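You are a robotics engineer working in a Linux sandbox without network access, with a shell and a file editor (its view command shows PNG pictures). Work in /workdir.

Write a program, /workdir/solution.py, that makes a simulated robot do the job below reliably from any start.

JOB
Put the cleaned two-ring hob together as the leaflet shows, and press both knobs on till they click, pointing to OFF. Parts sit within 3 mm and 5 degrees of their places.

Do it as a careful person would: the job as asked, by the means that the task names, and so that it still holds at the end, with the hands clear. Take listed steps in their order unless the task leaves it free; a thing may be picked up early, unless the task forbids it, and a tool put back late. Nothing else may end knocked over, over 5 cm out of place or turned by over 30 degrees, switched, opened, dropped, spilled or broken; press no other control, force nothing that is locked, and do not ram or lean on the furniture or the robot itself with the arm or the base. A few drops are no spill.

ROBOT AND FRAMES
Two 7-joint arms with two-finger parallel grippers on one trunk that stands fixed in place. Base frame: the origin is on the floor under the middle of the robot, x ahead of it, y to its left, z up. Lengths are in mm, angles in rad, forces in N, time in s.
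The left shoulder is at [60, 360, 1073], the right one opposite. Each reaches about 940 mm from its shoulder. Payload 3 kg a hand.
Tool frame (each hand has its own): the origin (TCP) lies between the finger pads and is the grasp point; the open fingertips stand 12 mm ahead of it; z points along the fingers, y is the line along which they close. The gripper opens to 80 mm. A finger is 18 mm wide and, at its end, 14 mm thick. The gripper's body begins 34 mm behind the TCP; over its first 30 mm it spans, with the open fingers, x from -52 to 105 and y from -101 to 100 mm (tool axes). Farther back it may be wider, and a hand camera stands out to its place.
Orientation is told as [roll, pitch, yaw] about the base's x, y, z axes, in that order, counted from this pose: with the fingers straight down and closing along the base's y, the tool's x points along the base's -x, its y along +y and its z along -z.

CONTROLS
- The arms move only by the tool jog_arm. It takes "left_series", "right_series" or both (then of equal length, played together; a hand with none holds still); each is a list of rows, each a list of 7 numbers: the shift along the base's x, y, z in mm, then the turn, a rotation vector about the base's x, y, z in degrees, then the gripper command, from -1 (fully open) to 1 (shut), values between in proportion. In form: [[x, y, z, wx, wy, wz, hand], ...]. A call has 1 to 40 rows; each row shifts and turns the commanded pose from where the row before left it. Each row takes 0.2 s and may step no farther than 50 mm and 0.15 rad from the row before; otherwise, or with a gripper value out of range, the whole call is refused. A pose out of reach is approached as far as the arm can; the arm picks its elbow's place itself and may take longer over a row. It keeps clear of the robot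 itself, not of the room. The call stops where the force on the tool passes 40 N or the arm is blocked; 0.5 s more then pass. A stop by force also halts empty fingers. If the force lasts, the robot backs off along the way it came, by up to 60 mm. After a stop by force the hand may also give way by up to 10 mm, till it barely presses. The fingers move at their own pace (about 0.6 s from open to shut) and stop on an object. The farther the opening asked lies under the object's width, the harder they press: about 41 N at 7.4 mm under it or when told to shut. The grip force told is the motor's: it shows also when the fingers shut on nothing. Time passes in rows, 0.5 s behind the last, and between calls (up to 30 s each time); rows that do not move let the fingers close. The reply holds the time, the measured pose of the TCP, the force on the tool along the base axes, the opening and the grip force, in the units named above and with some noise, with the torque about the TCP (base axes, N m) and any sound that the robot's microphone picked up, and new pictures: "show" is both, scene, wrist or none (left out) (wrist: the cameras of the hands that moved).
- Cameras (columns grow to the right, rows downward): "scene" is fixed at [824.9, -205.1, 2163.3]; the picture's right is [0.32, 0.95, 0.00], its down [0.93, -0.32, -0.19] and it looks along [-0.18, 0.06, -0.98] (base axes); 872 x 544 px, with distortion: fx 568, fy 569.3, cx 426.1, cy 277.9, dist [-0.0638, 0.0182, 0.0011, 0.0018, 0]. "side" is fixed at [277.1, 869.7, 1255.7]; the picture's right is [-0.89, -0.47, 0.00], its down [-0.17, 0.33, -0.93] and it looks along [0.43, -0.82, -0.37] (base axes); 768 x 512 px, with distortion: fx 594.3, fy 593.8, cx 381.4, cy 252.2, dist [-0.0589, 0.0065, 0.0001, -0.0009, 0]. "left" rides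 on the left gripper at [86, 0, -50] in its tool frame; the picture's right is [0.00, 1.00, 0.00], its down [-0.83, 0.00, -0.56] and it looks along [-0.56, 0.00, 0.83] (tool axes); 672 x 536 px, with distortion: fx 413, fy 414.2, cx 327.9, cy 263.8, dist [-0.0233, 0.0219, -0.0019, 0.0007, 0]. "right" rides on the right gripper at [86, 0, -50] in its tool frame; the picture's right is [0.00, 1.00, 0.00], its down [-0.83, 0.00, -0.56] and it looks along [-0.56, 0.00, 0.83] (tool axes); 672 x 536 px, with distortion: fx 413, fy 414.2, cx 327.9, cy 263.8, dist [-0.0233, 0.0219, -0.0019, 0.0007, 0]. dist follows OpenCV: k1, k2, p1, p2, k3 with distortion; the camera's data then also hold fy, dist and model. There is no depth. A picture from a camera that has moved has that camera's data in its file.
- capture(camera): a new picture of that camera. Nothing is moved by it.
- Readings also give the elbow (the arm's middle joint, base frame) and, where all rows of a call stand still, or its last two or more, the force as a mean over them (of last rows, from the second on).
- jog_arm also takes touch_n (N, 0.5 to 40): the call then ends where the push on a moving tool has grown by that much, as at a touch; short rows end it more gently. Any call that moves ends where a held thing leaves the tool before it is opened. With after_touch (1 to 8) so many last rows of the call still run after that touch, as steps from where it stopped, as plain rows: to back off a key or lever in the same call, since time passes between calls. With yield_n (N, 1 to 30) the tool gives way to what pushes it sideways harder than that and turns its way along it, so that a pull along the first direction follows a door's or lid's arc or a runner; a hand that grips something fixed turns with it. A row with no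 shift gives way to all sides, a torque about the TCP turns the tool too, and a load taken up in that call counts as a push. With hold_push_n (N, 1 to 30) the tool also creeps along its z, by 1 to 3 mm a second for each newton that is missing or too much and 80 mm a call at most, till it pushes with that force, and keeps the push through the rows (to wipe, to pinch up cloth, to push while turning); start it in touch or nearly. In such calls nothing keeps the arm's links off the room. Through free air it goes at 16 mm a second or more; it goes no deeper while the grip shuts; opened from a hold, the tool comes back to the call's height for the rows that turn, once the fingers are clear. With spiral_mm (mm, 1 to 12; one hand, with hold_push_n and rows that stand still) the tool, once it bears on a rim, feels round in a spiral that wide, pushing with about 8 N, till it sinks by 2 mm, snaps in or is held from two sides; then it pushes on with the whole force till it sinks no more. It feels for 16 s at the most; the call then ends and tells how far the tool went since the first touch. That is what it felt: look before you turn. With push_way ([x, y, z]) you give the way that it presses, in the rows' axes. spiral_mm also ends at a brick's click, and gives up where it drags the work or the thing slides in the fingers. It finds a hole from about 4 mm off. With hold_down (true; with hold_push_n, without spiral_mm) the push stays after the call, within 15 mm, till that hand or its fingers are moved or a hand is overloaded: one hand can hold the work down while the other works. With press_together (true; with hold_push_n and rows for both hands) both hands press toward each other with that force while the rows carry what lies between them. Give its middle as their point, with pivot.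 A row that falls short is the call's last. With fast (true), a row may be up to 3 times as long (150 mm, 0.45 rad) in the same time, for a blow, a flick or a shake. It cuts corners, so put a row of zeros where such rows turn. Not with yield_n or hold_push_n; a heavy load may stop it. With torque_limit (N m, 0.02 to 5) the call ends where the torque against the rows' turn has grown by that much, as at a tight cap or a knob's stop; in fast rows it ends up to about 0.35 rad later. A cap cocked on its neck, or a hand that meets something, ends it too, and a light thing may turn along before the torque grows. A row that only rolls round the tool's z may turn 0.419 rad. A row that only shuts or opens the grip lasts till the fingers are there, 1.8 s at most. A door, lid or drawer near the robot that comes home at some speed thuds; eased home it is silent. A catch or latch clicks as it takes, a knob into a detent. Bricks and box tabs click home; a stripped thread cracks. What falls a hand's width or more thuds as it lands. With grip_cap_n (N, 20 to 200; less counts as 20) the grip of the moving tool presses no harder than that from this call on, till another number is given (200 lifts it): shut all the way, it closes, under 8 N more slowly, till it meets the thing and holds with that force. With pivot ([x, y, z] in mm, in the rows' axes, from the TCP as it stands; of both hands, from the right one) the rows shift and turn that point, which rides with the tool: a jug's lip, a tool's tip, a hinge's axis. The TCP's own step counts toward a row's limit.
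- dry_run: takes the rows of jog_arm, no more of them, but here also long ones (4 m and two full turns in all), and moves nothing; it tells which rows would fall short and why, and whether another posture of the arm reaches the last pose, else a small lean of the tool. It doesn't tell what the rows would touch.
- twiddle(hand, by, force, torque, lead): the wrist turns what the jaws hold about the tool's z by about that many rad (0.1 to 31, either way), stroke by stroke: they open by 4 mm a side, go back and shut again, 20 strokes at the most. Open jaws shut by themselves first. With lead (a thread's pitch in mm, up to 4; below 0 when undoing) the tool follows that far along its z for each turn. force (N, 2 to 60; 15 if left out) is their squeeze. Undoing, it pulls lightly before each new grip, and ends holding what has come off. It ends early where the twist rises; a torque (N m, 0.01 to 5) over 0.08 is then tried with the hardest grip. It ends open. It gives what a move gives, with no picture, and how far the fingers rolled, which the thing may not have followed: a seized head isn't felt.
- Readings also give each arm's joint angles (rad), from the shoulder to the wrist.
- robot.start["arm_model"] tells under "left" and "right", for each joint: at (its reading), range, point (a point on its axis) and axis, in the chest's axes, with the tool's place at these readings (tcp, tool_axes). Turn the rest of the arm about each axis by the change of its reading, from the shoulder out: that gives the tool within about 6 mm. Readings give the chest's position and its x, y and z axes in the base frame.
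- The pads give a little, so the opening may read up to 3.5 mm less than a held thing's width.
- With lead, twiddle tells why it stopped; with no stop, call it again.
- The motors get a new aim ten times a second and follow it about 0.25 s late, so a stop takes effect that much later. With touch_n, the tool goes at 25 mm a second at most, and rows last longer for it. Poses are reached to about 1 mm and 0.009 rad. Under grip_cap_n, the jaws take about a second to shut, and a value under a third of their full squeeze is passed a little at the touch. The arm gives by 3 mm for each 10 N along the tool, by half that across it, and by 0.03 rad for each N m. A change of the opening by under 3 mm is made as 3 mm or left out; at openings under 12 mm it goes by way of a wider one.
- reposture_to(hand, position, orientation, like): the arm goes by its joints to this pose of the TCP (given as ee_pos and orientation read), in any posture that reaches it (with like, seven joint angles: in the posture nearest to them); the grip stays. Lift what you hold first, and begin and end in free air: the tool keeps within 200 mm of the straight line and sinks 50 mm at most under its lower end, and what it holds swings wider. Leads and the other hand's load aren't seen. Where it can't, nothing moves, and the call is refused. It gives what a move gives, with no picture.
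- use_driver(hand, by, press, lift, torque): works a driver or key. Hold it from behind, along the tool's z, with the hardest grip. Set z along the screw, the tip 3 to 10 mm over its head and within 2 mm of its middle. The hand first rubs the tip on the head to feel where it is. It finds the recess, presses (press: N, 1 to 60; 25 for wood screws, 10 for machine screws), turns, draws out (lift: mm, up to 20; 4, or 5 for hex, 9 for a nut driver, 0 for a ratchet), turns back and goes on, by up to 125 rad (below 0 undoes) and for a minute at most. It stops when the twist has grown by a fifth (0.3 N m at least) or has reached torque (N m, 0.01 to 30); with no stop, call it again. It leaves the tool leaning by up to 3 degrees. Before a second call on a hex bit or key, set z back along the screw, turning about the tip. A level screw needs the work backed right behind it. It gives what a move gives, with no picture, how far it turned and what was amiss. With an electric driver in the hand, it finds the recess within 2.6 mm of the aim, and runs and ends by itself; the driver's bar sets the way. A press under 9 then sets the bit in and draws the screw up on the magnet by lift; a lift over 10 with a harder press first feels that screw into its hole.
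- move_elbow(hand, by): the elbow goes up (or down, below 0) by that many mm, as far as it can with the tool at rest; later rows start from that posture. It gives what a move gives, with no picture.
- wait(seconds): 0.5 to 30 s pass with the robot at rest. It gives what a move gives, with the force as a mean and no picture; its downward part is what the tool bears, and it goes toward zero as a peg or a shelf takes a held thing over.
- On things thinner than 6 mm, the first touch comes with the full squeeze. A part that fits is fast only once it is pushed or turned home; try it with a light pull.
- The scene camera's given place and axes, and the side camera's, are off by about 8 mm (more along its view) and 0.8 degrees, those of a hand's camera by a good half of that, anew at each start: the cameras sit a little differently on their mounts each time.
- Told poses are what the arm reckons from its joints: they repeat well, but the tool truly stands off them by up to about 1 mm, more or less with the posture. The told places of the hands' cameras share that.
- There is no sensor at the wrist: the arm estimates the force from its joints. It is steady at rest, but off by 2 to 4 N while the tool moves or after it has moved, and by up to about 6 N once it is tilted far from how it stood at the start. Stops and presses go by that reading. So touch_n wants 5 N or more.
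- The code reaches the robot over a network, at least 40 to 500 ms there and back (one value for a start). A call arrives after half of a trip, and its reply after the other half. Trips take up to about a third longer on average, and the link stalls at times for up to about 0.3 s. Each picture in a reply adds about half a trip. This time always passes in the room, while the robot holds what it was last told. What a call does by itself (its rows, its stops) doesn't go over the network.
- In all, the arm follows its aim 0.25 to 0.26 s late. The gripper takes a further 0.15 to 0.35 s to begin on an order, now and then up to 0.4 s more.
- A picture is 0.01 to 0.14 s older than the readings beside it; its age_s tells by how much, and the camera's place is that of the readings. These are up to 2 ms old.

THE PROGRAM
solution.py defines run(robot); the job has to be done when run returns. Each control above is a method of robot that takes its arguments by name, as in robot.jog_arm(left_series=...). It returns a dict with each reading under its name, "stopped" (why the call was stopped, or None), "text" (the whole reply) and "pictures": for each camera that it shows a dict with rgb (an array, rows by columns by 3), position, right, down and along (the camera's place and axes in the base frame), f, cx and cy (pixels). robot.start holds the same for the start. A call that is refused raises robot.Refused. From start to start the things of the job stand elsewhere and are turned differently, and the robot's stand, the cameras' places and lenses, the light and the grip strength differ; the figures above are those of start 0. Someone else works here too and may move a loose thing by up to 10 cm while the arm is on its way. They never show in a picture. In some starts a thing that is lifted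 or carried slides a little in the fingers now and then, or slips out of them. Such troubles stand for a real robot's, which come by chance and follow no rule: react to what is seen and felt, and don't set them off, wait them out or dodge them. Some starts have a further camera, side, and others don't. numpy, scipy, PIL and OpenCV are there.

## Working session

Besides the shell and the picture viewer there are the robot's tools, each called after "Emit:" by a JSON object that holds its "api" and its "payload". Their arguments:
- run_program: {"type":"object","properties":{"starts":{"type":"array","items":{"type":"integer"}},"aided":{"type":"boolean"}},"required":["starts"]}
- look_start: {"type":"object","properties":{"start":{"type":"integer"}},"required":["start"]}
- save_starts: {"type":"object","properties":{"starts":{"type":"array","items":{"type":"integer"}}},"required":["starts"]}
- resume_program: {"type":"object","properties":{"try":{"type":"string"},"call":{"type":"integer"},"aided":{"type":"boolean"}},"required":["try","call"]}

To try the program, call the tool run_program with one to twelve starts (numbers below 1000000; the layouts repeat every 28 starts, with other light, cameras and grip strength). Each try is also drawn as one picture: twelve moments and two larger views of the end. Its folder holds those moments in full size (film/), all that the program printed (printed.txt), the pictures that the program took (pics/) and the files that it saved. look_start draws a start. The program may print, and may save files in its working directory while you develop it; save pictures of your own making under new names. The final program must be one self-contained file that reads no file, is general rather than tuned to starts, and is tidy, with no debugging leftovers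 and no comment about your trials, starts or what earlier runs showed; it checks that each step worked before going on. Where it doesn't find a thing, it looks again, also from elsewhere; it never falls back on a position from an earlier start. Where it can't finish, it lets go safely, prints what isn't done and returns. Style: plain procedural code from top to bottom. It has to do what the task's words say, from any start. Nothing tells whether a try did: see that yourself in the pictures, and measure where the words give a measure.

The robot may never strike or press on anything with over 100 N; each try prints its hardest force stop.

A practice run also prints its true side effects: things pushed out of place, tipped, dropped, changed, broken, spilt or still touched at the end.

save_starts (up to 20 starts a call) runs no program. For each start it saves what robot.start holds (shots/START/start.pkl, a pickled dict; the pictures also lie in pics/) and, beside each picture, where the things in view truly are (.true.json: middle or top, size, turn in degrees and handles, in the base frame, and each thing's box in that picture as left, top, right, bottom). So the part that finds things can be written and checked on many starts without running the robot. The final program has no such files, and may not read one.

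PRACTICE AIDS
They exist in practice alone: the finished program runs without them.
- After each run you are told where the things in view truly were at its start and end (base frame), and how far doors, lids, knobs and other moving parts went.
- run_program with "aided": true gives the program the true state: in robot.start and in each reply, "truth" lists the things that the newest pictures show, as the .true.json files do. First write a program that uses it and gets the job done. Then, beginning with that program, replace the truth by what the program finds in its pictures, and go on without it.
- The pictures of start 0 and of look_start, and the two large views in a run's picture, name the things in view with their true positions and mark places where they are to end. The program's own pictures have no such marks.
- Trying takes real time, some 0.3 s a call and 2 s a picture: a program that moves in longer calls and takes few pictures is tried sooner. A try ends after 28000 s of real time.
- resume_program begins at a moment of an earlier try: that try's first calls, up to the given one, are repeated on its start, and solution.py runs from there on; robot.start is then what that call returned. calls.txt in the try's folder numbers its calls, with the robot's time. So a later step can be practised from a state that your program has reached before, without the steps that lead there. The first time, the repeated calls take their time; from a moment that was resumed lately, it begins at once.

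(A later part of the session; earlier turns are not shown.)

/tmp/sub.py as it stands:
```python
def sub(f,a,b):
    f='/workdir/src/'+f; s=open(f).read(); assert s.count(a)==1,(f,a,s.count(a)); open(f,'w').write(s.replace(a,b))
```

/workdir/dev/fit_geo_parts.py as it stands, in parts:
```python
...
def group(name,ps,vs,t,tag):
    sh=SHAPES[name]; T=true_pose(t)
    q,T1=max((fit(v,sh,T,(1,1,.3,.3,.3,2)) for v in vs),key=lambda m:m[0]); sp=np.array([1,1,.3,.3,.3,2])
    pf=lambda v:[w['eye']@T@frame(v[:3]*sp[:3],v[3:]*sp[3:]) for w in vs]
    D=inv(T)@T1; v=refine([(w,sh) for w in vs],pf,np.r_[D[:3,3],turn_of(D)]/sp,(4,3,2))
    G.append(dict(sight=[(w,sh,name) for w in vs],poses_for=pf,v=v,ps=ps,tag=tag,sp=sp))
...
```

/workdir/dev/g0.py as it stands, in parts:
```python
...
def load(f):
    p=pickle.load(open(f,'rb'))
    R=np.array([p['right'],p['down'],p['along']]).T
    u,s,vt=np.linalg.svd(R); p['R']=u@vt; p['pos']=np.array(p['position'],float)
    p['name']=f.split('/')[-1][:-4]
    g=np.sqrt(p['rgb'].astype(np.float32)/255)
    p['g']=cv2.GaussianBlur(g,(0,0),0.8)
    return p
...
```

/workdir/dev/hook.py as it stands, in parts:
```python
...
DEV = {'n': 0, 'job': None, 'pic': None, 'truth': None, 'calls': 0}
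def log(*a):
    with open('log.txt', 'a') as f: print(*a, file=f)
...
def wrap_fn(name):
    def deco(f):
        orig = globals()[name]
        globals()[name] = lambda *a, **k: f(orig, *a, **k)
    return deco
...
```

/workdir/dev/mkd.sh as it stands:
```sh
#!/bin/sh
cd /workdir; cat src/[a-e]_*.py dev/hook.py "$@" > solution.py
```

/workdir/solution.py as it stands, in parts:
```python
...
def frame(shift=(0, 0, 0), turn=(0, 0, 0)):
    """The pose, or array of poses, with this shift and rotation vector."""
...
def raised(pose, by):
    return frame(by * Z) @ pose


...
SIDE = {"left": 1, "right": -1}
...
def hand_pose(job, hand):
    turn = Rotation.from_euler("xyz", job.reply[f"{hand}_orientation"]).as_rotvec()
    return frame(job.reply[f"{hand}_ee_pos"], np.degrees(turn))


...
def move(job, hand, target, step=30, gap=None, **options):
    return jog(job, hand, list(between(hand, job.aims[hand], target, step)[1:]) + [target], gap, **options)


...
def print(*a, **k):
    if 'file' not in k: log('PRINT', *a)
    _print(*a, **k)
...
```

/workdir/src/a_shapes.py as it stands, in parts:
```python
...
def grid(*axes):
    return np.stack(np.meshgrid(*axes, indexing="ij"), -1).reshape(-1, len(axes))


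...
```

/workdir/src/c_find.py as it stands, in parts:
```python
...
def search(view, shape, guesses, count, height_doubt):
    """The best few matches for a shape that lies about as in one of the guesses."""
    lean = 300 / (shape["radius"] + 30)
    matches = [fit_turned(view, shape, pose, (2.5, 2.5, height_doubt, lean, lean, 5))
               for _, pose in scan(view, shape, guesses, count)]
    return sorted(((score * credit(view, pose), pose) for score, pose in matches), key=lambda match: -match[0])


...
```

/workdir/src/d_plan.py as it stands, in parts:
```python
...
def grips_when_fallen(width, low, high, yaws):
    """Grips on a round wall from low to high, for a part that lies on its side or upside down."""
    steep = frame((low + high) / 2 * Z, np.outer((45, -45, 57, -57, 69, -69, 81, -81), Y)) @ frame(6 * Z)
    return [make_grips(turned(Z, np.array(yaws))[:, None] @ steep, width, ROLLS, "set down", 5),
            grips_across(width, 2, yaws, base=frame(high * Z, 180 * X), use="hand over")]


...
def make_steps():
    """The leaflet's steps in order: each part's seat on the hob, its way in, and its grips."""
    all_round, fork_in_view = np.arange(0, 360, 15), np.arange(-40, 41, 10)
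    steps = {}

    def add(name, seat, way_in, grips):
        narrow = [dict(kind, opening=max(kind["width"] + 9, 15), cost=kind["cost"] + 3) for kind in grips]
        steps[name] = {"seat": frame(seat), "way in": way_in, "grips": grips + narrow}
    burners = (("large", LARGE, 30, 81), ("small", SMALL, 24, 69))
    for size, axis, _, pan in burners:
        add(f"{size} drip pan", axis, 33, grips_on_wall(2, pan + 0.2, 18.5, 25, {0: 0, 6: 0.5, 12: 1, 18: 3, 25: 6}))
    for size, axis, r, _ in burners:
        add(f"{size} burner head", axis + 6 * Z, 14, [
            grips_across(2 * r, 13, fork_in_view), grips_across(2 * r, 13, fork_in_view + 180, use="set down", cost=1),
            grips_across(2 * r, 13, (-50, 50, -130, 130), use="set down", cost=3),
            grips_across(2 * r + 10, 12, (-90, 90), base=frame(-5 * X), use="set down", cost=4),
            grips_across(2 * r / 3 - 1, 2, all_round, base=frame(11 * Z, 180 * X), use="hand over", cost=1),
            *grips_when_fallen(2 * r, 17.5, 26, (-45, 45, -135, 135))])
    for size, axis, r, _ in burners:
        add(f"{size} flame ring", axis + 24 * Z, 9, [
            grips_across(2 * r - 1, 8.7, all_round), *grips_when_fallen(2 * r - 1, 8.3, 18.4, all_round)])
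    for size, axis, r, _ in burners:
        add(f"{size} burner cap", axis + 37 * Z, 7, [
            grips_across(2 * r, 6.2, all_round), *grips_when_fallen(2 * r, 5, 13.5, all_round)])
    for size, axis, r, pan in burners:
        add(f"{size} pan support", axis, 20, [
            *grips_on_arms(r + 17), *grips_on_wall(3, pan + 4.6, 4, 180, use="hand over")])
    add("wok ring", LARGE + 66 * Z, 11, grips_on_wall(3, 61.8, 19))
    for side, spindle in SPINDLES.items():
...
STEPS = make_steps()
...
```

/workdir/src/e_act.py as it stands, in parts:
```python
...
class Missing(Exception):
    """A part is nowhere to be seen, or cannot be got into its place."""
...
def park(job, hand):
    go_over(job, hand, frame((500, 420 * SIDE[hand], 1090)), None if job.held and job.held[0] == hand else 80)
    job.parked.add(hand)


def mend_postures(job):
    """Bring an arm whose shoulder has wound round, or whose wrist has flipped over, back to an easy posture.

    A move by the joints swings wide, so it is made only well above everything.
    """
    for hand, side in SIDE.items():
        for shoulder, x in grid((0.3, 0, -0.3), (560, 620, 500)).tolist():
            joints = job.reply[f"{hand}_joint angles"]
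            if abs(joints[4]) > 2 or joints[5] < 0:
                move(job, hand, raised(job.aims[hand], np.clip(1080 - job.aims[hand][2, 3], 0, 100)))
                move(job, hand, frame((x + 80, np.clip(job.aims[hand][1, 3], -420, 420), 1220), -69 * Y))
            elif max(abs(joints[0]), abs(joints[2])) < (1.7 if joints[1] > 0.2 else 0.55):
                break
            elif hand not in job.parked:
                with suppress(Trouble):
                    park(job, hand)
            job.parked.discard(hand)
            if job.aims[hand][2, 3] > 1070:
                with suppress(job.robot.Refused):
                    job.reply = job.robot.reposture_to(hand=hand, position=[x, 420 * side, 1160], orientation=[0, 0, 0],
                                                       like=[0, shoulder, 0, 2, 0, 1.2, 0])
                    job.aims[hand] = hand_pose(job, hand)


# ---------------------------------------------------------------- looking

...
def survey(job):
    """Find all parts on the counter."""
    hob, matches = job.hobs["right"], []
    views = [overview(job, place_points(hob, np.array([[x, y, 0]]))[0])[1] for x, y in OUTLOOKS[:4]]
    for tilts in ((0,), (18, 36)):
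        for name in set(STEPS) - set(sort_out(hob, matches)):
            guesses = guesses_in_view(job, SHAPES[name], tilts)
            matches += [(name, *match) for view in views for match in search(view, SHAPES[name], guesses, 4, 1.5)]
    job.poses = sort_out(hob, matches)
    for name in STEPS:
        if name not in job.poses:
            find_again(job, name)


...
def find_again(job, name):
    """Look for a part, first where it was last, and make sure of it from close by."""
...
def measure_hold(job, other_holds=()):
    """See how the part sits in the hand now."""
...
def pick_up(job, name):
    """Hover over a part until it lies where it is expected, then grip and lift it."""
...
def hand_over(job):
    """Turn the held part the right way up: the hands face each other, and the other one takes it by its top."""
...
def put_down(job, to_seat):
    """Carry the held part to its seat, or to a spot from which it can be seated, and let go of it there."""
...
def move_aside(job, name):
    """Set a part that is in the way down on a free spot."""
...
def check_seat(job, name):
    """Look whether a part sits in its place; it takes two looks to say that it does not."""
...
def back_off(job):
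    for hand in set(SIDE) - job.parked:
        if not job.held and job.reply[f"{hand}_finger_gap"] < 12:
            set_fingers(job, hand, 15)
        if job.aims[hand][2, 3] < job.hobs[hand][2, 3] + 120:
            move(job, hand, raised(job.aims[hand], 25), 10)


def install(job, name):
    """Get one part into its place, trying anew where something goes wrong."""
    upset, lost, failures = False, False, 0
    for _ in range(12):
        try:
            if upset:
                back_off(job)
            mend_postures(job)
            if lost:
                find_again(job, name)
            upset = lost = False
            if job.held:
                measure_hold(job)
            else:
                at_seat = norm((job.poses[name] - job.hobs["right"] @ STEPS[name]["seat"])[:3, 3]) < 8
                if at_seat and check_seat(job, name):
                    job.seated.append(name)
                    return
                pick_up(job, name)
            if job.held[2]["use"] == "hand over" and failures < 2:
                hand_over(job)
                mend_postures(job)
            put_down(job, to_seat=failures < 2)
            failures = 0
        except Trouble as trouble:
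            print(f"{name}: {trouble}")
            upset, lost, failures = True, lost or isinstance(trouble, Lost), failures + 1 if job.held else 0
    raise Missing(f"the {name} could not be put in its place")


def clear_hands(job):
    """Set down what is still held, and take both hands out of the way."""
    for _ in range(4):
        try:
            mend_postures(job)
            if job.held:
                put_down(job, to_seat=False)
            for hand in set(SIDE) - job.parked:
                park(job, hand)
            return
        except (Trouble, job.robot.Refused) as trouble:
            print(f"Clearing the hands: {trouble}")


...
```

```bash
cd /workdir && sed -n '71,200p' runs/033_start1016/log.txt | cut -c1-230 | grep -v "SHORT.*joint 5, 6" | head -30; grep -n "reposture" runs/033_start1016/log.txt; head -3 runs/031*/joints.txt; grep -c . runs/033_start1016/joints.txt; sed -n 2,3p runs/033_start1016/joints.txt
```

```text
      SHORT #145 left goal (613.8,-31.8,971.6 y-15.3 t37.5) now (612.6,-29.7,961.8 y-15.1 t37.6) q [1.002, 0.714, -0.346, 1.367, 2.84, -0.579, -2.398] elbow [226.8, 150.9, 1261.0] reach 495 ['left hand out of reach, approached as 
      SHORT #146 left goal (612.6,-29.7,1061.8 y-15.1 t37.6) now (611.6,-29.0,977.7 y-15.5 t38.6) q [1.009, 0.679, -0.346, 1.386, 2.82, -0.578, -2.393] elbow [221.9, 156.1, 1269.9] reach 504 ['left hand out of reach, approached as
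      SHORT #150 left goal (700.0,-28.0,1220.0 y0.0 t69.0) now (650.1,-26.9,1217.7 y-0.6 t69.4) q [1.482, 0.74, -1.094, 1.22, 2.854, -0.569, -2.11] elbow [154.8, 126.0, 1281.0] reach 559 ['left hand out of reach, approached as far
      SHORT #159 left goal (700.0,-25.9,1220.0 y0.0 t69.0) now (649.3,-25.4,1218.7 y-0.1 t69.3) q [1.482, 0.74, -1.098, 1.216, 2.857, -0.578, -2.108] elbow [155.0, 126.9, 1280.8] reach 558 ['left hand out of reach, approached as f
      SHORT #168 left goal (700.0,-24.9,1220.0 y0.0 t69.0) now (649.2,-24.3,1219.3 y-0.6 t69.3) q [1.487, 0.733, -1.101, 1.229, 2.857, -0.569, -2.119] elbow [153.0, 128.0, 1282.9] reach 558 ['left hand out of reach, approached as 
   hold v6 q0.62 gap 32.8 (596.7,-22.9,1204.9 y114.6 t38.8) change [ 0.   0.1 -0.2] [0.1 0.  0.1]  ERR [-1.3 -0.3  0.1] dyaw -20 ttilt 38
   put plan: set down (647.7,309.9,821.5 y0.0 t0.0) hand (649.7,313.9,843.2 y-113.5 t30.5)
   hold v7 q0.71 gap 32.8 (646.7,310.1,835.1 y0.4 t0.6) change [-0.1 -0.2  0. ] [-0.4  0.1  0.2]  ERR [0.7 1.2 0.4] dyaw -14 ttilt 1
   put plan: set down (647.7,309.9,821.5 y0.0 t0.0) hand (649.7,313.9,843.2 y-113.7 t30.1)
      #177 l {'touch_n': 6} [649.3 314.5 846. ] F [-0.4, -2.0, 2.5] gap 32.8 stopped in row 6 (left hand): the force on the tool changed by as much as was asked; the commanded pose now li []
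      #178 l {'touch_n': 8} [649.  314.6 845.9] F [-0.6, -1.8, 2.6] gap 32.8 stopped in row 4 (left hand): the force on the tool changed by as much as was asked; the commanded pose now li []
   lowered to (649.7,313.9,843.2 y-113.7 t30.1) miss [-0.7  0.7  2.7] reach 555
   pick plan ('left', '(647.0,310.5,850.2 y180.0 t0.3)', 12, 'seat', 'reach 500')
   look v8 q0.81 (646.9,309.3,823.5 y13.9 t0.1) moved [-0.2 -1.2 -0.7]  ERR [-0.   0.3  0.9] dyaw 1 ttilt 0
   pick plan ('left', '(647.0,309.3,849.5 y-166.1 t0.1)', 12, 'seat', 'reach 502')
   look v9 q0.88 (647.0,308.8,823.4 y13.2 t0.3) moved [ 0.1 -0.5 -0.2]  ERR [-0.1 -0.2  0.7] dyaw 0 ttilt 0
   pick plan ('left', '(646.9,308.9,849.4 y-166.8 t0.3)', 12, 'seat', 'reach 500')
      #187 l {'touch_n': 8} [647.2 308.2 850.1] F [-1.5, -1.9, 2.3] gap 33.8  []
   hold v10 q0.81 gap 11.3 (646.7,308.7,848.1 y13.4 t0.8) change [-0.2 -0.2 -0.2] [-0.4  0.9  0.1]  ERR [-0.2 -0.1  0.4] dyaw 0 ttilt 1
   hold v11 q0.81 gap 11.3 (601.0,-41.3,923.3 y-0.1 t0.5) change [0.2 0.  0.1] [ 0.  -0.4 -0.1]  ERR [-0.1 -0.3  0.6] dyaw -0 ttilt 0
      #194 l {'touch_n': 6} [601.1 -40.6 934.9] F [-0.9, -1.7, 1.0] gap 11.3 stopped in row 6 (left hand): the force on the tool changed by as much as was asked; the commanded pose now li []
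      #195 l {'touch_n': 8} [600.9 -40.6 928.5] F [0.3, -1.0, 2.1] gap 11.3 stopped in row 9 (left hand): the force on the tool changed by as much as was asked; the commanded pose now li []
   lowered to (601.0,-40.8,926.2 y179.9 t0.6) miss [-0.1  0.2  2.3] reach 588
      #196 l {'hold_push_n': 24} [601.3 -40.2 927.1] F [-8.4, 4.2, 23.9] gap 11.3  ['heard: snap']
      SHORT #198 left goal (601.1,-40.3,952.1 y179.9 t0.5) now (600.8,-40.6,940.6 y179.9 t0.5) q [1.356, 0.721, -0.881, 1.663, 0.614, 1.056, -2.859] elbow [174.9, 131.2, 1275.8] reach 591 ["left joints allow a turn about the tool'
   look v12 q0.87 (601.2,-40.1,900.9 y-0.4 t0.3) moved [-0.3  0.2 -0.1]  ERR [ 0.1 -0.1  0.2] dyaw -0 ttilt 0
   seat True (-0.1,0.8,0.8 y-0.3 t0.3)
== right knob call 201 t 830.9 cpu 6
   pick plan ('right', '(710.6,-746.2,846.7 y134.1 t2.5)', 12, 'seat', 'reach 665')
   look v13 q0.88 (711.4,-746.2,820.4 y136.5 t0.5) moved [-0.1 -0.7 -0.4]  ERR [ 0.3 -0.3  0.8] dyaw -1 ttilt 0
109:      #218 reposture_to {'hand': 'left', 'position': [560.0, 420, 1160], 'orientation': [0, 0, 0], 'like': [0, 0.3, 0, 2, 0, 1.2, 0]} None
6 1 628.6 -99.6 985.4 -0.092 -0.4 -0.647 0.386 0.496 0.314 1.768 -0.106 0.499 0.052 254.0 254.0 1312.9
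7 1 592.2 -287.5 930.9 0.014 -0.555 -0.916 0.717 0.878 0.213 1.319 -0.305 0.414 0.141 270.2 153.1 1213.1
9 1 595.4 -290.8 934.6 -0.084 -0.585 -0.943 0.611 0.909 0.356 1.307 -0.239 0.396 -0.019 286.9 166.0 1206.1
158
4 1 640.3 10.2 1220.7 0.005 -1.21 -0.008 1.485 0.515 -0.874 1.485 2.265 -0.56 -1.691 139.9 164.2 1322.0
6 1 640.2 10.1 1220.5 0.005 -1.21 -0.008 1.484 0.515 -0.873 1.484 2.267 -0.562 -1.693 139.9 164.2 1322.0
```

```bash
cd /workdir && cat runs/032*/solution.py | tail -30 | cut -c1-250; python3 - <<'EOF'
import pickle
s=pickle.load(open('/workdir/shots/0/start.pkl','rb')) if __import__('os').path.exists('/workdir/shots/0/start.pkl') else None
if s: 
    for j in s['arm_model']['left']['joints'] if 'joints' in s['arm_model']['left'] else [s['arm_model']['left']]: print(j)
EOF
```

```text
def run(robot):
    print([(t['name'],t['centre']) for t in robot.capture(camera='scene')['truth'] if 'wok' in t['name']])
{'at': [0.244, 0.08866, 0.1199, 1.71287, -0.00803, 1.33971, 0.36774], 'range': [[-2.86234, 2.86234], [-1.72788, 1.72788], [-2.86234, 2.86234], [0.10472, 3.03687], [-2.86234, 2.86234], [-0.57596, 3.12414], [-3.64774, 2.07694]], 'point': [[60.0, 360.0, 0.0], [60.0, 360.0, 0.0], [87.2, 353.2, 314.8], [164.0, 324.0, 307.5], [531.0, 184.3, 300.2], [531.0, 184.3, 300.2], [613.1, 152.6, 193.3]], 'axis': [[0.0, 0.0, -1.0], [0.2415, 0.9704, 0.0], [-0.086, 0.0214, -0.9961], [0.3554, 0.9346, -0.0106], [-0.9092, 0.3483, 0.2282], [0.3572, 0.934, -0.0027], [0.0002, 0.0029, 1.0]], 'slides': [False, False, False, False, False, False, False], 'tcp': [613.1, 152.3, 93.3], 'tool_axes': [[-1.0, -0.0025, 0.0002], [-0.0025, 1.0, -0.0029], [-0.0002, -0.0029, -1.0]]}
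```

```bash
cd /workdir && cat > /tmp/t.py <<'EOF'
def run(robot):
    job = SimpleNamespace(robot=robot, reply=robot.start, gaps={'left':0,'right':80}, parked=set(), hobs={},
                          poses={}, seated=[], held=None, picked_at=None, failed=[], sounds=[])
    job.aims = {hand: hand_pose(job, hand) for hand in SIDE}
    h='left'
    move(job,h,raised(job.aims[h],100))
    for i in range(3):
        if move(job,h,frame((640,10,1300),-69*Y)): break
    print(job.reply['left_ee_pos'],job.reply['left_joint angles'])
    for pos,pitch,like in (([560,420,1090],0,1),([560,200,1090],0,1),([640,100,1090],0,1),([700,100,1090],-1.2,1),([700,100,1090],-1.2,0),([640,10,1300],-1.2,1)):
        try:
            r=robot.reposture_to(hand=h,position=pos,orientation=[0,pitch,0],**({'like':[0,.3,0,2,0,1.2,0]} if like else {}))
            print('OK',pos,pitch,like,r['left_ee_pos'],r['left_joint angles']); 
            if abs(r['left_joint angles'][4])<2: break
        except robot.Refused as e: print('no',pos,pitch,like,e)
EOF
cat src/[a-e]_*.py /tmp/t.py > solution.py
```

```text
(no output)
```

Emit:
{"api": "resume_program", "payload": {"try": "runs/024_start1016", "call": 308, "aided": true}}

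```text
start 1016: the program ran to its end; ended at 642 s after 10 calls; force stops 0; side effects: twin knob0 is still touched; picture: runs/034_start1016/film.png
truly, at the start (base frame, mm): large drip pan middle [852.0, 302.0, 832.0], turned -91.0 degrees; large burner head middle [574.0, -613.0, 836.0], turned 95.0 degrees; large flame ring middle [694.0, 454.0, 832.0], turned -91.0 degrees; large burner cap middle [843.0, 501.0, 830.0], turned 76.0 degrees; large pan support middle [655.0, 299.0, 861.0], turned -91.0 degrees; small drip pan middle [814.0, -446.0, 832.0], turned 90.0 degrees; small burner head middle [600.0, 447.0, 836.0], turned -51.0 degrees; small flame ring middle [894.0, -599.0, 832.0], turned 170.0 degrees; small burner cap middle [598.0, -698.0, 830.0], turned 2.0 degrees; small pan support middle [644.0, -450.0, 856.0], turned -90.0 degrees; wok ring middle [851.0, -725.0, 834.0], turned 85.0 degrees; two-ring hob knob middle [929.0, 521.0, 837.0], turned 17.0 degrees; two-ring hob knob middle [711.0, -746.0, 834.0], turned 47.0 degrees; two-ring hob middle [701.0, -90.0, 875.0], turned -90.0 degrees; leaflet middle [898.0, -80.0, 1090.0], turned -90.0 degrees; drying mat middle [752.0, 368.0, 821.0], turned -91.0 degrees
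truly, at the end (base frame, mm): large drip pan middle [730.0, 49.0, 907.0], turned -152.0 degrees; large burner cap middle [729.0, 50.0, 942.0], turned 76.0 degrees; large pan support middle [729.0, 50.0, 936.0], turned -90.0 degrees; small drip pan middle [729.0, -215.0, 907.0], turned 90.0 degrees; small burner head middle [725.0, -215.0, 917.0], turned -90.0 degrees; small flame ring middle [730.0, -216.0, 931.0], turned 170.0 degrees; small burner cap middle [730.0, -215.0, 942.0], turned 2.0 degrees; small pan support middle [729.0, -216.0, 931.0], turned -90.0 degrees; wok ring middle [730.0, 50.0, 976.0], turned 100.0 degrees; two-ring hob knob middle [705.0, 100.0, 1088.0], turned 27.0 degrees; two-ring hob knob middle [711.0, -746.0, 834.0], turned 47.0 degrees; leaflet middle [898.0, -80.0, 1090.0], turned -90.0 degrees; two-ring hob middle [701.0, -90.0, 875.0], turned -90.0 degrees; drying mat middle [752.0, 368.0, 821.0], turned -91.0 degrees; drying mat middle [750.0, -535.0, 821.0], turned -90.0 degrees
truly, parts that move: top left dish cupboard drawer slides from 0 (shut) to 308 (open) mm: 0 at the start, 0 to 0 on the way, 0 at the end
[627.4, 13.6, 1189.9] [1.491, 0.541, -0.993, 1.419, 2.796, -0.574, -2.175]
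no [560, 420, 1090] 0 1 it found no way there; nothing moved
no [560, 200, 1090] 0 1 it found no way there; nothing moved
no [640, 100, 1090] 0 1 it found no way there; nothing moved
no [700, 100, 1090] -1.2 1 it found no way there; nothing moved
OK [700, 100, 1090] -1.2 0 [700.1, 100.1, 1090.1] [1.548, 0.829, -1.243, 1.721, 2.747, -0.087, -1.878]
no [640, 10, 1300] -1.2 1 it found no way there; nothing moved
```

```bash
cd /workdir && cat > /tmp/e1.py <<'EOF'
s=open('/workdir/src/e_act.py').read()
a=s.index('def mend_postures(job'); b=s.index('# ---------------------------------------------------------------- looking')
new='''def swing(job, hand, position, pitch, **posture):
    """Move an arm by its joints, if the robot finds a way; it swings wide, so only from well above everything."""
    job.parked.discard(hand)
    if job.aims[hand][2, 3] > 1075:
        with suppress(job.robot.Refused):
            job.reply = job.robot.reposture_to(hand=hand, position=position, orientation=[0, pitch, 0], **posture)
            job.aims[hand] = hand_pose(job, hand)


def mend_postures(job):
    """Bring an arm whose shoulder has wound round, or whose wrist has flipped over, back to an easy posture."""
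    for hand, side in SIDE.items():
        for shoulder, x in grid((0.3, 0, -0.3), (560, 620, 500)).tolist():
            joints = job.reply[f"{hand}_joint angles"]
            if abs(joints[4]) > 2 or joints[5] < 0:
                y = float(np.clip(job.aims[hand][1, 3] + 90 * side, -420, 420))
                move(job, hand, raised(job.aims[hand], np.clip(1080 - job.aims[hand][2, 3], 0, 100)))
                move(job, hand, frame((650, job.aims[hand][1, 3], 1200), -69 * Y))
                swing(job, hand, [x + 140, y, 1110 - 60 * shoulder], -1.2)
            elif max(abs(joints[0]), abs(joints[2])) < (1.7 if joints[1] > 0.2 else 0.55):
                break
            elif hand not in job.parked:
                with suppress(Trouble):
                    park(job, hand)
            swing(job, hand, [x, 420 * side, 1130], 0, like=[0, shoulder, 0, 2, 0, 1.2, 0])


'''
open('/workdir/src/e_act.py','w').write(s[:a]+new+s[b:])
EOF
python3 /tmp/e1.py; sh dev/mkd.sh dev/resume_gen.py
```

```text
(no output)
```

Emit:
{"api": "resume_program", "payload": {"try": "runs/024_start1016", "call": 308, "aided": true}}

```text
start 1016: the program ran to its end; ended at 745 s after 52 calls; force stops 0; side effects: none; picture: runs/035_start1016/film.png
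truly, at the start (base frame, mm): large drip pan middle [852.0, 302.0, 832.0], turned -91.0 degrees; large burner head middle [574.0, -613.0, 836.0], turned 95.0 degrees; large flame ring middle [694.0, 454.0, 832.0], turned -91.0 degrees; large burner cap middle [843.0, 501.0, 830.0], turned 76.0 degrees; large pan support middle [655.0, 299.0, 861.0], turned -91.0 degrees; small drip pan middle [814.0, -446.0, 832.0], turned 90.0 degrees; small burner head middle [600.0, 447.0, 836.0], turned -51.0 degrees; small flame ring middle [894.0, -599.0, 832.0], turned 170.0 degrees; small burner cap middle [598.0, -698.0, 830.0], turned 2.0 degrees; small pan support middle [644.0, -450.0, 856.0], turned -90.0 degrees; wok ring middle [851.0, -725.0, 834.0], turned 85.0 degrees; two-ring hob knob middle [929.0, 521.0, 837.0], turned 17.0 degrees; two-ring hob knob middle [711.0, -746.0, 834.0], turned 47.0 degrees; two-ring hob middle [701.0, -90.0, 875.0], turned -90.0 degrees; leaflet middle [898.0, -80.0, 1090.0], turned -90.0 degrees; drying mat middle [752.0, 368.0, 821.0], turned -91.0 degrees
truly, at the end (base frame, mm): large drip pan middle [730.0, 49.0, 907.0], turned -152.0 degrees; large burner cap middle [729.0, 50.0, 942.0], turned 76.0 degrees; large pan support middle [729.0, 50.0, 936.0], turned -90.0 degrees; small drip pan middle [729.0, -215.0, 907.0], turned 90.0 degrees; small burner head middle [725.0, -215.0, 917.0], turned -90.0 degrees; small flame ring middle [730.0, -216.0, 931.0], turned 170.0 degrees; small burner cap middle [730.0, -215.0, 942.0], turned 2.0 degrees; small pan support middle [730.0, -216.0, 931.0], turned -90.0 degrees; wok ring middle [730.0, 50.0, 976.0], turned 100.0 degrees; two-ring hob knob middle [601.0, -40.0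, 915.0], turned -90.0 degrees; two-ring hob knob middle [601.0, -120.0, 915.0], turned -90.0 degrees; drying mat middle [752.0, 368.0, 821.0], turned -91.0 degrees; drying mat middle [750.0, -535.0, 821.0], turned -90.0 degrees
truly, parts that move: top left dish cupboard drawer slides from 0 (shut) to 308 (open) mm: 0 at the start, 0 to 0 on the way, 0 at the end; top right dish cupboard drawer slides from 0 (shut) to 308 (open) mm: 0 at the start, 0 to 0 on the way, 0 at the end; right dish cupboard door turns from 0 (shut) to 108 (open) degrees: 0 at the start, 0 to 0 on the way, 0 at the end
The hob is put together.
```

```bash
cd /workdir && cut -c1-200 runs/035_start1016/log.txt | head -12
```

```text
== left knob call 2 t 635.1 cpu 0
      SHORT #3 left goal (602.9,9.5,1042.5 y-1.8 t34.2) now (603.1,9.8,942.4 y-1.8 t34.2) q [0.993, 0.681, -0.367, 1.473, 2.859, -0.576, -2.213] elbow [226.1, 160.0, 1270.0] reach 482 ['left hand out 
      #5 reposture_to {'hand': 'left', 'position': [700.0, 99.5, 1092.0], 'orientation': [0, -1.2, 0]} None
      #6 reposture_to {'hand': 'left', 'position': [560.0, 420, 1130], 'orientation': [0, 0, 0], 'like': [0, 0.3, 0, 2, 0, 1.2, 0]} None
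   hold v1 q0.47 gap 35.1 (551.6,420.3,1114.1 y112.7 t34.6) change [ 0.4  1.4 -0.4] [ 0.4  0.3 -0.2]  ERR [-0.3  0.4  1. ] dyaw -4 ttilt 36
   put plan: set down (593.9,-260.2,898.1 y120.0 t0.5) hand (592.4,-260.9,916.1 y7.2 t34.0)
   hold v2 q0.54 gap 35.1 (592.4,-259.9,912.4 y120.6 t1.8) change [1.7 0.8 0.1] [-0.6 -1.7  0.5]  ERR [-2.4  0.7  0.8] dyaw 1 ttilt 2
   put plan: set down (593.9,-260.2,898.2 y120.0 t0.6) hand (593.9,-261.5,916.0 y7.3 t34.0)
      #12 l {'touch_n': 6} [ 593.2 -262.5  917.9] F [-1.8, -2.0, 1.4] gap 34.6 stopped in row 6 (left hand): the force on the tool changed by as much as was asked; the commanded pose now li []
   lowered to (593.9,-261.5,916.0 y7.3 t34.0) miss [-0.7 -1.   1.9] reach 673
   pick plan ('right', '(593.5,-261.2,926.1 y120.1 t0.6)', 12, 'seat', 'reach 461')
   look v3 q0.85 (597.1,-262.6,898.6 y120.9 t0.8) moved [ 3.9 -1.5 -1.5]  ERR [-0.  -0.6  0.9] dyaw -0 ttilt 0
```

```bash
cd /workdir && cat > /tmp/e2.py <<'EOF'
exec(open('/tmp/sub.py').read())
s=open('/workdir/src/e_act.py').read()
a=s.index('def install(job'); b=s.index('def clear_hands(job')
new='''def install(job, name):
    """Get one part into its place, or set it aside if it twice will not go in; returns whether all went smoothly."""
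    smooth, upset, lost, failures = True, False, False, 0
    for _ in range(12):
        try:
            if upset:
                back_off(job)
            mend_postures(job)
            if lost:
                find_again(job, name)
            upset = lost = False
            if job.held:
                measure_hold(job)
            else:
                if norm((job.poses[name] - job.hobs["right"] @ STEPS[name]["seat"])[:3, 3]) < 8:
                    if check_seat(job, name):
                        job.seated.append(name)
                        return smooth
                    smooth, failures = False, failures + 1
                pick_up(job, name)
            if job.held[2]["use"] == "hand over" and failures < 2:
                hand_over(job)
                mend_postures(job)
            put_down(job, to_seat=failures < 2)
            if failures >= 2:
                return False
        except Trouble as trouble:
            print(f"{name}: {trouble}")
            smooth, upset, lost = False, True, lost or isinstance(trouble, Lost)
            failures += bool(job.held)
    raise Missing(f"the {name} could not be put in its place")


def has_shifted(job, name):
    try:
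        return not check_seat(job, name)
    except Trouble as trouble:
        print(f"{name}: {trouble}")
        back_off(job)
        return isinstance(trouble, Lost)


def look_over(job):
    """Check the seated parts again. One that has shifted is due anew, and what lies over it is taken off."""
    for name in reversed(STEPS):
        if name in job.seated and STEPS[name]["shown by"] not in job.seated and has_shifted(job, name):
            pile = [other for other in job.seated[job.seated.index(name):]
                    if norm((STEPS[other]["seat"] - STEPS[name]["seat"])[:2, 3]) < 1]
            job.seated = [other for other in job.seated if other not in pile]
            for other in reversed(pile[1:]):
                move_aside(job, other)


def assemble(job):
    """Take the leaflet's steps in order; look over the work after each mishap, and at the end."""
    for _ in range(len(STEPS) + 12):
        smooth = install(job, next(name for name in STEPS if name not in job.seated))
        if not smooth or len(job.seated) == len(STEPS):
            look_over(job)
        if len(job.seated) == len(STEPS):
            return


'''
s=s[:a]+new+s[b:]
open('/workdir/src/e_act.py','w').write(s)
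sub('e_act.py','''        for name in STEPS:
            install(job, name)
    except''','''        assemble(job)
    except''')
sub('d_plan.py','''    """The leaflet's steps in order: each part's seat on the hob, its way in, and its grips."""
''','''    """The leaflet's steps in order: each part's seat on the hob, its way in, and its grips.

    Once a part is hidden, the part that fits onto it shows whether it still sits right.
    """
''')
sub('d_plan.py','def add(name, seat, way_in, grips):','def add(name, seat, way_in, grips, shown_by=None):')
sub('d_plan.py','''"grips": grips + narrow}''','''"grips": grips + narrow, "shown by": shown_by}''')
sub('d_plan.py','''25, {0: 0, 6: 0.5, 12: 1, 18: 3, 25: 6}))''','''25, {0: 0, 6: 0.5, 12: 1, 18: 3, 25: 6}),
            f"{size} pan support")''')
sub('d_plan.py','''(-45, 45, -135, 135))])''','''(-45, 45, -135, 135))], f"{size} flame ring")''')
sub('d_plan.py','''*grips_when_fallen(2 * r - 1, 8.3, 18.4, all_round)])''','''*grips_when_fallen(2 * r - 1, 8.3, 18.4, all_round)],
            f"{size} burner cap")''')
EOF
python3 /tmp/e2.py; cat > dev/always_over.py <<'EOF'
@wrap_fn('install')
def _(orig, job, name):
    orig(job, name); return False
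@wrap_fn('has_shifted')
def _(orig, job, name):
    n0 = DEV['n']; r = orig(job, name)
    log('   OVER', name, '| top', job.seated[-1], '| looks', DEV['n'] - n0, 'shifted', r)
    return r
EOF
sh dev/mkd.sh dev/always_over.py; python3 -c "import solution"
```

```text
(no output)
```

Emit:
{"api": "run_program", "payload": {"starts": [201,202,203], "aided": true}}

```text
start 201: the program ran to its end; ended at 882 s after 400 calls; force stops 0; side effects: none; picture: runs/036_start201/film.png
truly, at the start (base frame, mm): large drip pan middle [842.0, 303.0, 832.0], turned -92.0 degrees; large burner head middle [549.0, -626.0, 837.0], turned 14.0 degrees; large flame ring middle [688.0, 460.0, 832.0], turned -92.0 degrees; large burner cap middle [783.0, 456.0, 830.0], turned -92.0 degrees; large pan support middle [645.0, 307.0, 861.0], turned -92.0 degrees; small drip pan middle [831.0, -455.0, 832.0], turned -90.0 degrees; small burner head middle [590.0, 488.0, 836.0], turned 57.0 degrees; small flame ring middle [650.0, -787.0, 829.0], turned -165.0 degrees; small burner cap middle [715.0, -710.0, 829.0], turned 17.0 degrees; small pan support middle [644.0, -450.0, 856.0], turned -90.0 degrees; wok ring middle [866.0, -721.0, 834.0], turned 26.0 degrees; two-ring hob knob middle [913.0, 523.0, 837.0], turned -158.0 degrees; two-ring hob knob middle [705.0, -605.0, 837.0], turned 139.0 degrees; two-ring hob middle [701.0, -90.0, 875.0], turned -90.0 degrees; drying mat middle [744.0, 373.0, 821.0], turned -92.0 degrees; leaflet middle [898.0, -80.0, 1090.0], turned -90.0 degrees
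truly, at the end (base frame, mm): large drip pan middle [730.0, 49.0, 907.0], turned -153.0 degrees; large burner head middle [724.0, 50.0, 917.0], turned -90.0 degrees; large flame ring middle [730.0, 50.0, 931.0], turned -63.0 degrees; large burner cap middle [729.0, 50.0, 942.0], turned -93.0 degrees; large pan support middle [729.0, 50.0, 936.0], turned 0.0 degrees; small drip pan middle [730.0, -215.0, 907.0], turned -74.0 degrees; small burner head middle [725.0, -215.0, 917.0], turned -90.0 degrees; small flame ring middle [730.0, -215.0, 931.0], turned -165.0 degrees; small burner cap middle [730.0, -215.0, 942.0], turned -58.0 degrees; small pan support middle [730.0, -215.0, 931.0], turned 0.0 degrees; wok ring middle [730.0, 50.0, 976.0], turned -4.0 degrees; two-ring hob knob middle [601.0, -40.0, 915.0], turned -90.0 degrees; two-ring hob knob middle [601.0, -120.0, 915.0], turned -90.0 degrees; drying mat middle [744.0, 373.0, 821.0], turned -92.0 degrees; drying mat middle [750.0, -534.0, 821.0], turned -90.0 degrees
truly, parts that move: top left dish cupboard drawer slides from 0 (shut) to 308 (open) mm: 0 at the start, 0 to 0 on the way, 0 at the end; top right dish cupboard drawer slides from 0 (shut) to 308 (open) mm: 0 at the start, 0 to 0 on the way, 0 at the end; left dish cupboard door turns from 0 (shut) to 108 (open) degrees: 0 at the start, 0 to 0 on the way, 0 at the end; right dish cupboard door turns from 0 (shut) to 108 (open) degrees: 0 at the start, 0 to 0 on the way, 0 at the end
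The hob is put together.

start 202: the program ran to its end; ended at 780 s after 395 calls; force stops 0; side effects: none; picture: runs/036_start202/film.png
truly, at the start (base frame, mm): large drip pan middle [854.0, 315.0, 832.0], turned -90.0 degrees; large burner head middle [578.0, -578.0, 836.0], turned -95.0 degrees; large flame ring middle [695.0, 466.0, 832.0], turned -90.0 degrees; large burner cap middle [777.0, 519.0, 830.0], turned -25.0 degrees; large pan support middle [657.0, 311.0, 861.0], turned -90.0 degrees; small drip pan middle [831.0, -455.0, 832.0], turned -90.0 degrees; small burner head middle [591.0, 461.0, 836.0], turned 136.0 degrees; small flame ring middle [725.0, -642.0, 832.0], turned -156.0 degrees; small burner cap middle [637.0, -775.0, 827.0], turned -126.0 degrees; small pan support middle [644.0, -450.0, 856.0], turned -90.0 degrees; wok ring middle [859.0, -643.0, 835.0], turned 156.0 degrees; two-ring hob knob middle [918.0, 504.0, 837.0], turned 9.0 degrees; two-ring hob knob middle [656.0, -694.0, 837.0], turned -116.0 degrees; leaflet middle [898.0, -80.0, 1090.0], turned -90.0 degrees; two-ring hob middle [701.0, -90.0, 875.0], turned -90.0 degrees; drying mat middle [754.0, 381.0, 821.0], turned -90.0 degrees
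truly, at the end (base frame, mm): large drip pan middle [729.0, 50.0, 907.0], turned -150.0 degrees; large burner head middle [724.0, 50.0, 917.0], turned -90.0 degrees; large flame ring middle [729.0, 49.0, 931.0], turned -136.0 degrees; large burner cap middle [729.0, 50.0, 942.0], turned -25.0 degrees; large pan support middle [729.0, 50.0, 936.0], turned -90.0 degrees; small drip pan middle [729.0, -214.0, 907.0], turned -45.0 degrees; small burner head middle [725.0, -215.0, 917.0], turned -89.0 degrees; small flame ring middle [730.0, -215.0, 931.0], turned -156.0 degrees; small burner cap middle [729.0, -214.0, 942.0], turned -125.0 degrees; small pan support middle [729.0, -215.0, 931.0], turned -180.0 degrees; wok ring middle [729.0, 51.0, 976.0], turned 156.0 degrees; two-ring hob knob middle [601.0, -40.0, 915.0], turned -90.0 degrees; two-ring hob knob middle [601.0, -120.0, 915.0], turned -90.0 degrees; drying mat middle [754.0, 381.0, 821.0], turned -90.0 degrees; drying mat middle [751.0, -535.0, 821.0], turned -90.0 degrees
truly, parts that move: top left dish cupboard drawer slides from 0 (shut) to 308 (open) mm: 0 at the start, 0 to 0 on the way, 0 at the end; top right dish cupboard drawer slides from 0 (shut) to 308 (open) mm: 0 at the start, 0 to 0 on the way, 0 at the end; left dish cupboard door turns from 0 (shut) to 108 (open) degrees: 0 at the start, 0 to 0 on the way, 0 at the end; right dish cupboard door turns from 0 (shut) to 108 (open) degrees: 0 at the start, 0 to 0 on the way, 0 at the end
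The hob is put together.

start 203: the program ran to its end; ended at 881 s after 406 calls; force stops 0; side effects: none; picture: runs/036_start203/film.png
truly, at the start (base frame, mm): large drip pan middle [845.0, 300.0, 832.0], turned -91.0 degrees; large burner head middle [584.0, -629.0, 836.0], turned 21.0 degrees; large flame ring middle [692.0, 440.0, 832.0], turned -162.0 degrees; large burner cap middle [796.0, 472.0, 830.0], turned -34.0 degrees; large pan support middle [647.0, 299.0, 861.0], turned -91.0 degrees; small drip pan middle [846.0, -507.0, 832.0], turned -93.0 degrees; small burner head middle [601.0, 514.0, 836.0], turned 75.0 degrees; small flame ring middle [730.0, -778.0, 829.0], turned 135.0 degrees; small burner cap middle [569.0, -737.0, 829.0], turned 77.0 degrees; small pan support middle [639.0, -478.0, 856.0], turned -88.0 degrees; wok ring middle [870.0, -710.0, 835.0], turned -96.0 degrees; two-ring hob knob middle [892.0, 453.0, 837.0], turned -146.0 degrees; two-ring hob knob middle [698.0, -613.0, 837.0], turned 38.0 degrees; two-ring hob middle [701.0, -90.0, 875.0], turned -90.0 degrees; drying mat middle [745.0, 367.0, 821.0], turned -91.0 degrees; leaflet middle [898.0, -80.0, 1090.0], turned -90.0 degrees
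truly, at the end (base frame, mm): large drip pan middle [730.0, 50.0, 907.0], turned -151.0 degrees; large burner head middle [724.0, 51.0, 917.0], turned -90.0 degrees; large flame ring middle [729.0, 50.0, 931.0], turned -117.0 degrees; large burner cap middle [729.0, 50.0, 942.0], turned -34.0 degrees; large pan support middle [729.0, 50.0, 936.0], turned -90.0 degrees; small drip pan middle [729.0, -215.0, 907.0], turned -64.0 degrees; small burner head middle [724.0, -215.0, 917.0], turned -89.0 degrees; small flame ring middle [729.0, -215.0, 931.0], turned 135.0 degrees; small burner cap middle [729.0, -215.0, 942.0], turned 152.0 degrees; small pan support middle [729.0, -214.0, 931.0], turned 0.0 degrees; wok ring middle [730.0, 51.0, 976.0], turned -97.0 degrees; two-ring hob knob middle [601.0, -40.0, 915.0], turned -90.0 degrees; two-ring hob knob middle [601.0, -120.0, 915.0], turned -90.0 degrees; drying mat middle [745.0, 367.0, 821.0], turned -91.0 degrees; drying mat middle [747.0, -559.0, 821.0], turned -88.0 degrees
truly, parts that move: top right dish cupboard drawer slides from 0 (shut) to 308 (open) mm: 0 at the start, 0 to 0 on the way, 0 at the end; top left dish cupboard drawer slides from 0 (shut) to 308 (open) mm: 0 at the start, 0 to 0 on the way, 0 at the end; left dish cupboard door turns from 0 (shut) to 108 (open) degrees: 0 at the start, 0 to 0 on the way, 0 at the end; right dish cupboard door turns from 0 (shut) to 108 (open) degrees: 0 at the start, 0 to 0 on the way, 0 at the end
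The hob is put together.
```

```bash
cd /workdir && for s in 201 202 203; do f=runs/036_start$s/log.txt; grep -c OVER $f; grep OVER $f | grep -v "looks 1 shifted False"; grep "VERDICT\|PRINT\|SHORT\|end call" $f | cut -c1-200| grep -v "joints allow"; done
python3 - <<'EOF'
import re,collections
q=collections.defaultdict(list)
for s in (201,202,203):
    L=open(f'/workdir/runs/036_start{s}/log.txt').read().splitlines()
    for i,l in enumerate(L):
        if 'OVER' in l:
            name=l.split('OVER ')[1].split(' |')[0]
            k=[x for x in L[max(0,i-4):i] if 'look v' in x][-1]
            off=L[i-1]
            m=re.search(r'\(([-\d.]+),([-\d.]+),([-\d.]+) y([-\d.]+) t([-\d.]+)',off).groups()
            q[name].append((float(re.search(r'q([\d.]+)',k).group(1)),(float(m[0])**2+float(m[1])**2)**.5,abs(float(m[2])),float(m[4])))
import numpy as np
for n,v in q.items(): v=np.array(v); print(n,len(v),'qmin',v[:,0].min(),'max d,z,t',v[:,1:].max(0).round(1))
EOF
```

```text
52
      SHORT #349 right goal (600.1,-40.0,951.7 y-0.1 t1.3) now (600.7,-40.1,939.8 y-0.1 t1.3) q [0.171, 0.407, 0.394, 1.909, -0.218, 0.846, 0.679] elbow [247.0, -296.1, 1332.9] reach 542 ["right joint
PRINT The hob is put together.
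VERDICT ok
end call 399 cpu 94
52
      SHORT #345 left goal (600.4,-40.3,950.8 y-0.4 t0.8) now (600.6,-40.8,937.9 y-0.4 t0.8) q [0.337, 0.541, 0.353, 1.695, -0.237, 0.941, 0.777] elbow [267.0, 257.0, 1303.9] reach 589 ["left joints a
      SHORT #376 right goal (601.7,-120.0,951.7 y-0.3 t0.4) now (601.7,-120.0,939.6 y-0.3 t0.5) q [0.487, 0.293, -0.075, 2.039, 0.038, 0.815, 0.394] elbow [213.0, -286.0, 1352.0] reach 512 ["right joi
PRINT The hob is put together.
VERDICT ok
end call 394 cpu 79
52
      SHORT #356 right goal (602.6,-40.1,952.0 y-0.2 t1.4) now (602.9,-41.4,939.0 y-0.2 t1.7) q [0.126, 0.443, 0.445, 1.857, -0.227, 0.922, 0.677] elbow [256.9, -300.2, 1325.9] reach 554 ["right joint
      SHORT #387 right goal (600.9,-120.1,951.9 y-0.0 t0.7) now (601.6,-120.4,941.5 y-0.0 t0.8) q [0.082, 0.305, 0.351, 2.039, -0.161, 0.82, 0.529] elbow [225.9, -318.0, 1351.0] reach 511 ["right join
PRINT The hob is put together.
VERDICT ok
end call 405 cpu 92
large drip pan 24 qmin 0.74 max d,z,t [2.  0.7 0.5]
small drip pan 24 qmin 0.73 max d,z,t [1.6 0.5 0.7]
large burner head 6 qmin 0.71 max d,z,t [1.4 0.2 0.6]
small burner head 6 qmin 0.7 max d,z,t [1.1 0.5 1. ]
large flame ring 6 qmin 0.79 max d,z,t [1.4 0.3 0.5]
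small flame ring 6 qmin 0.77 max d,z,t [1.7 1.  0.8]
large burner cap 21 qmin 0.73 max d,z,t [2.2 0.3 3.7]
small burner cap 18 qmin 0.83 max d,z,t [1.5 0.5 0.7]
large pan support 15 qmin 0.57 max d,z,t [1.2 1.  0.7]
small pan support 12 qmin 0.69 max d,z,t [1.7 0.8 0.8]
wok ring 9 qmin 0.8 max d,z,t [1.3 0.9 0.5]
left knob 6 qmin 0.83 max d,z,t [1.4 0.9 1.3]
right knob 3 qmin 0.84 max d,z,t [1.1 0.3 0.9]
```

```bash
cd /workdir && awk '$1>=343 && $1<=352 {print $1,$3,$4,$5}' runs/036_start201/joints.txt; grep -n "#34[4-9]" runs/036_start201/log.txt | cut -c1-160
```

```text
343 601.4 -41.6 949.3
345 601.0 -41.3 943.7
346 601.0 -40.4 928.5
347 600.7 -40.0 926.7
348 600.7 -40.0 926.7
349 600.7 -40.1 939.8
351 499.5 420.2 1089.7
352 601.4 -40.4 966.3
285:      #346 r {'touch_n': 6} [601.  -40.4 928.5] F [0.0, 1.7, 0.4] gap 11.3 stopped in row 11 (right hand): the force on the tool changed by as much as was a
287:      #347 r {'hold_push_n': 24} [600.7 -40.  926.7] F [-13.2, -3.7, 25.1] gap 11.3  ['heard: snap']
288:      SHORT #349 right goal (600.1,-40.0,951.7 y-0.1 t1.3) now (600.7,-40.1,939.8 y-0.1 t1.3) q [0.171, 0.407, 0.394, 1.909, -0.218, 0.846, 0.679] elbow [24
```

```bash
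cd /workdir && cat > dev/fake_shift.py <<'EOF'
FAKE = {'ring': 2, 'cap': 1}
@wrap_fn('has_shifted')
def _(orig, job, name):
    r = orig(job, name)
    if len(job.seated) == 13 and name == 'large burner cap' and FAKE['cap']: FAKE['cap'] -= 1; r = True
    log('   OVER', name, 'shifted', r)
    return r
@wrap_fn('check_seat')
def _(orig, job, name):
    r = orig(job, name)
    if name == 'small flame ring' and FAKE['ring']: FAKE['ring'] -= 1; log('FAKE'); return False
    return r
EOF
sh dev/mkd.sh dev/fake_shift.py
```

```text
(no output)
```

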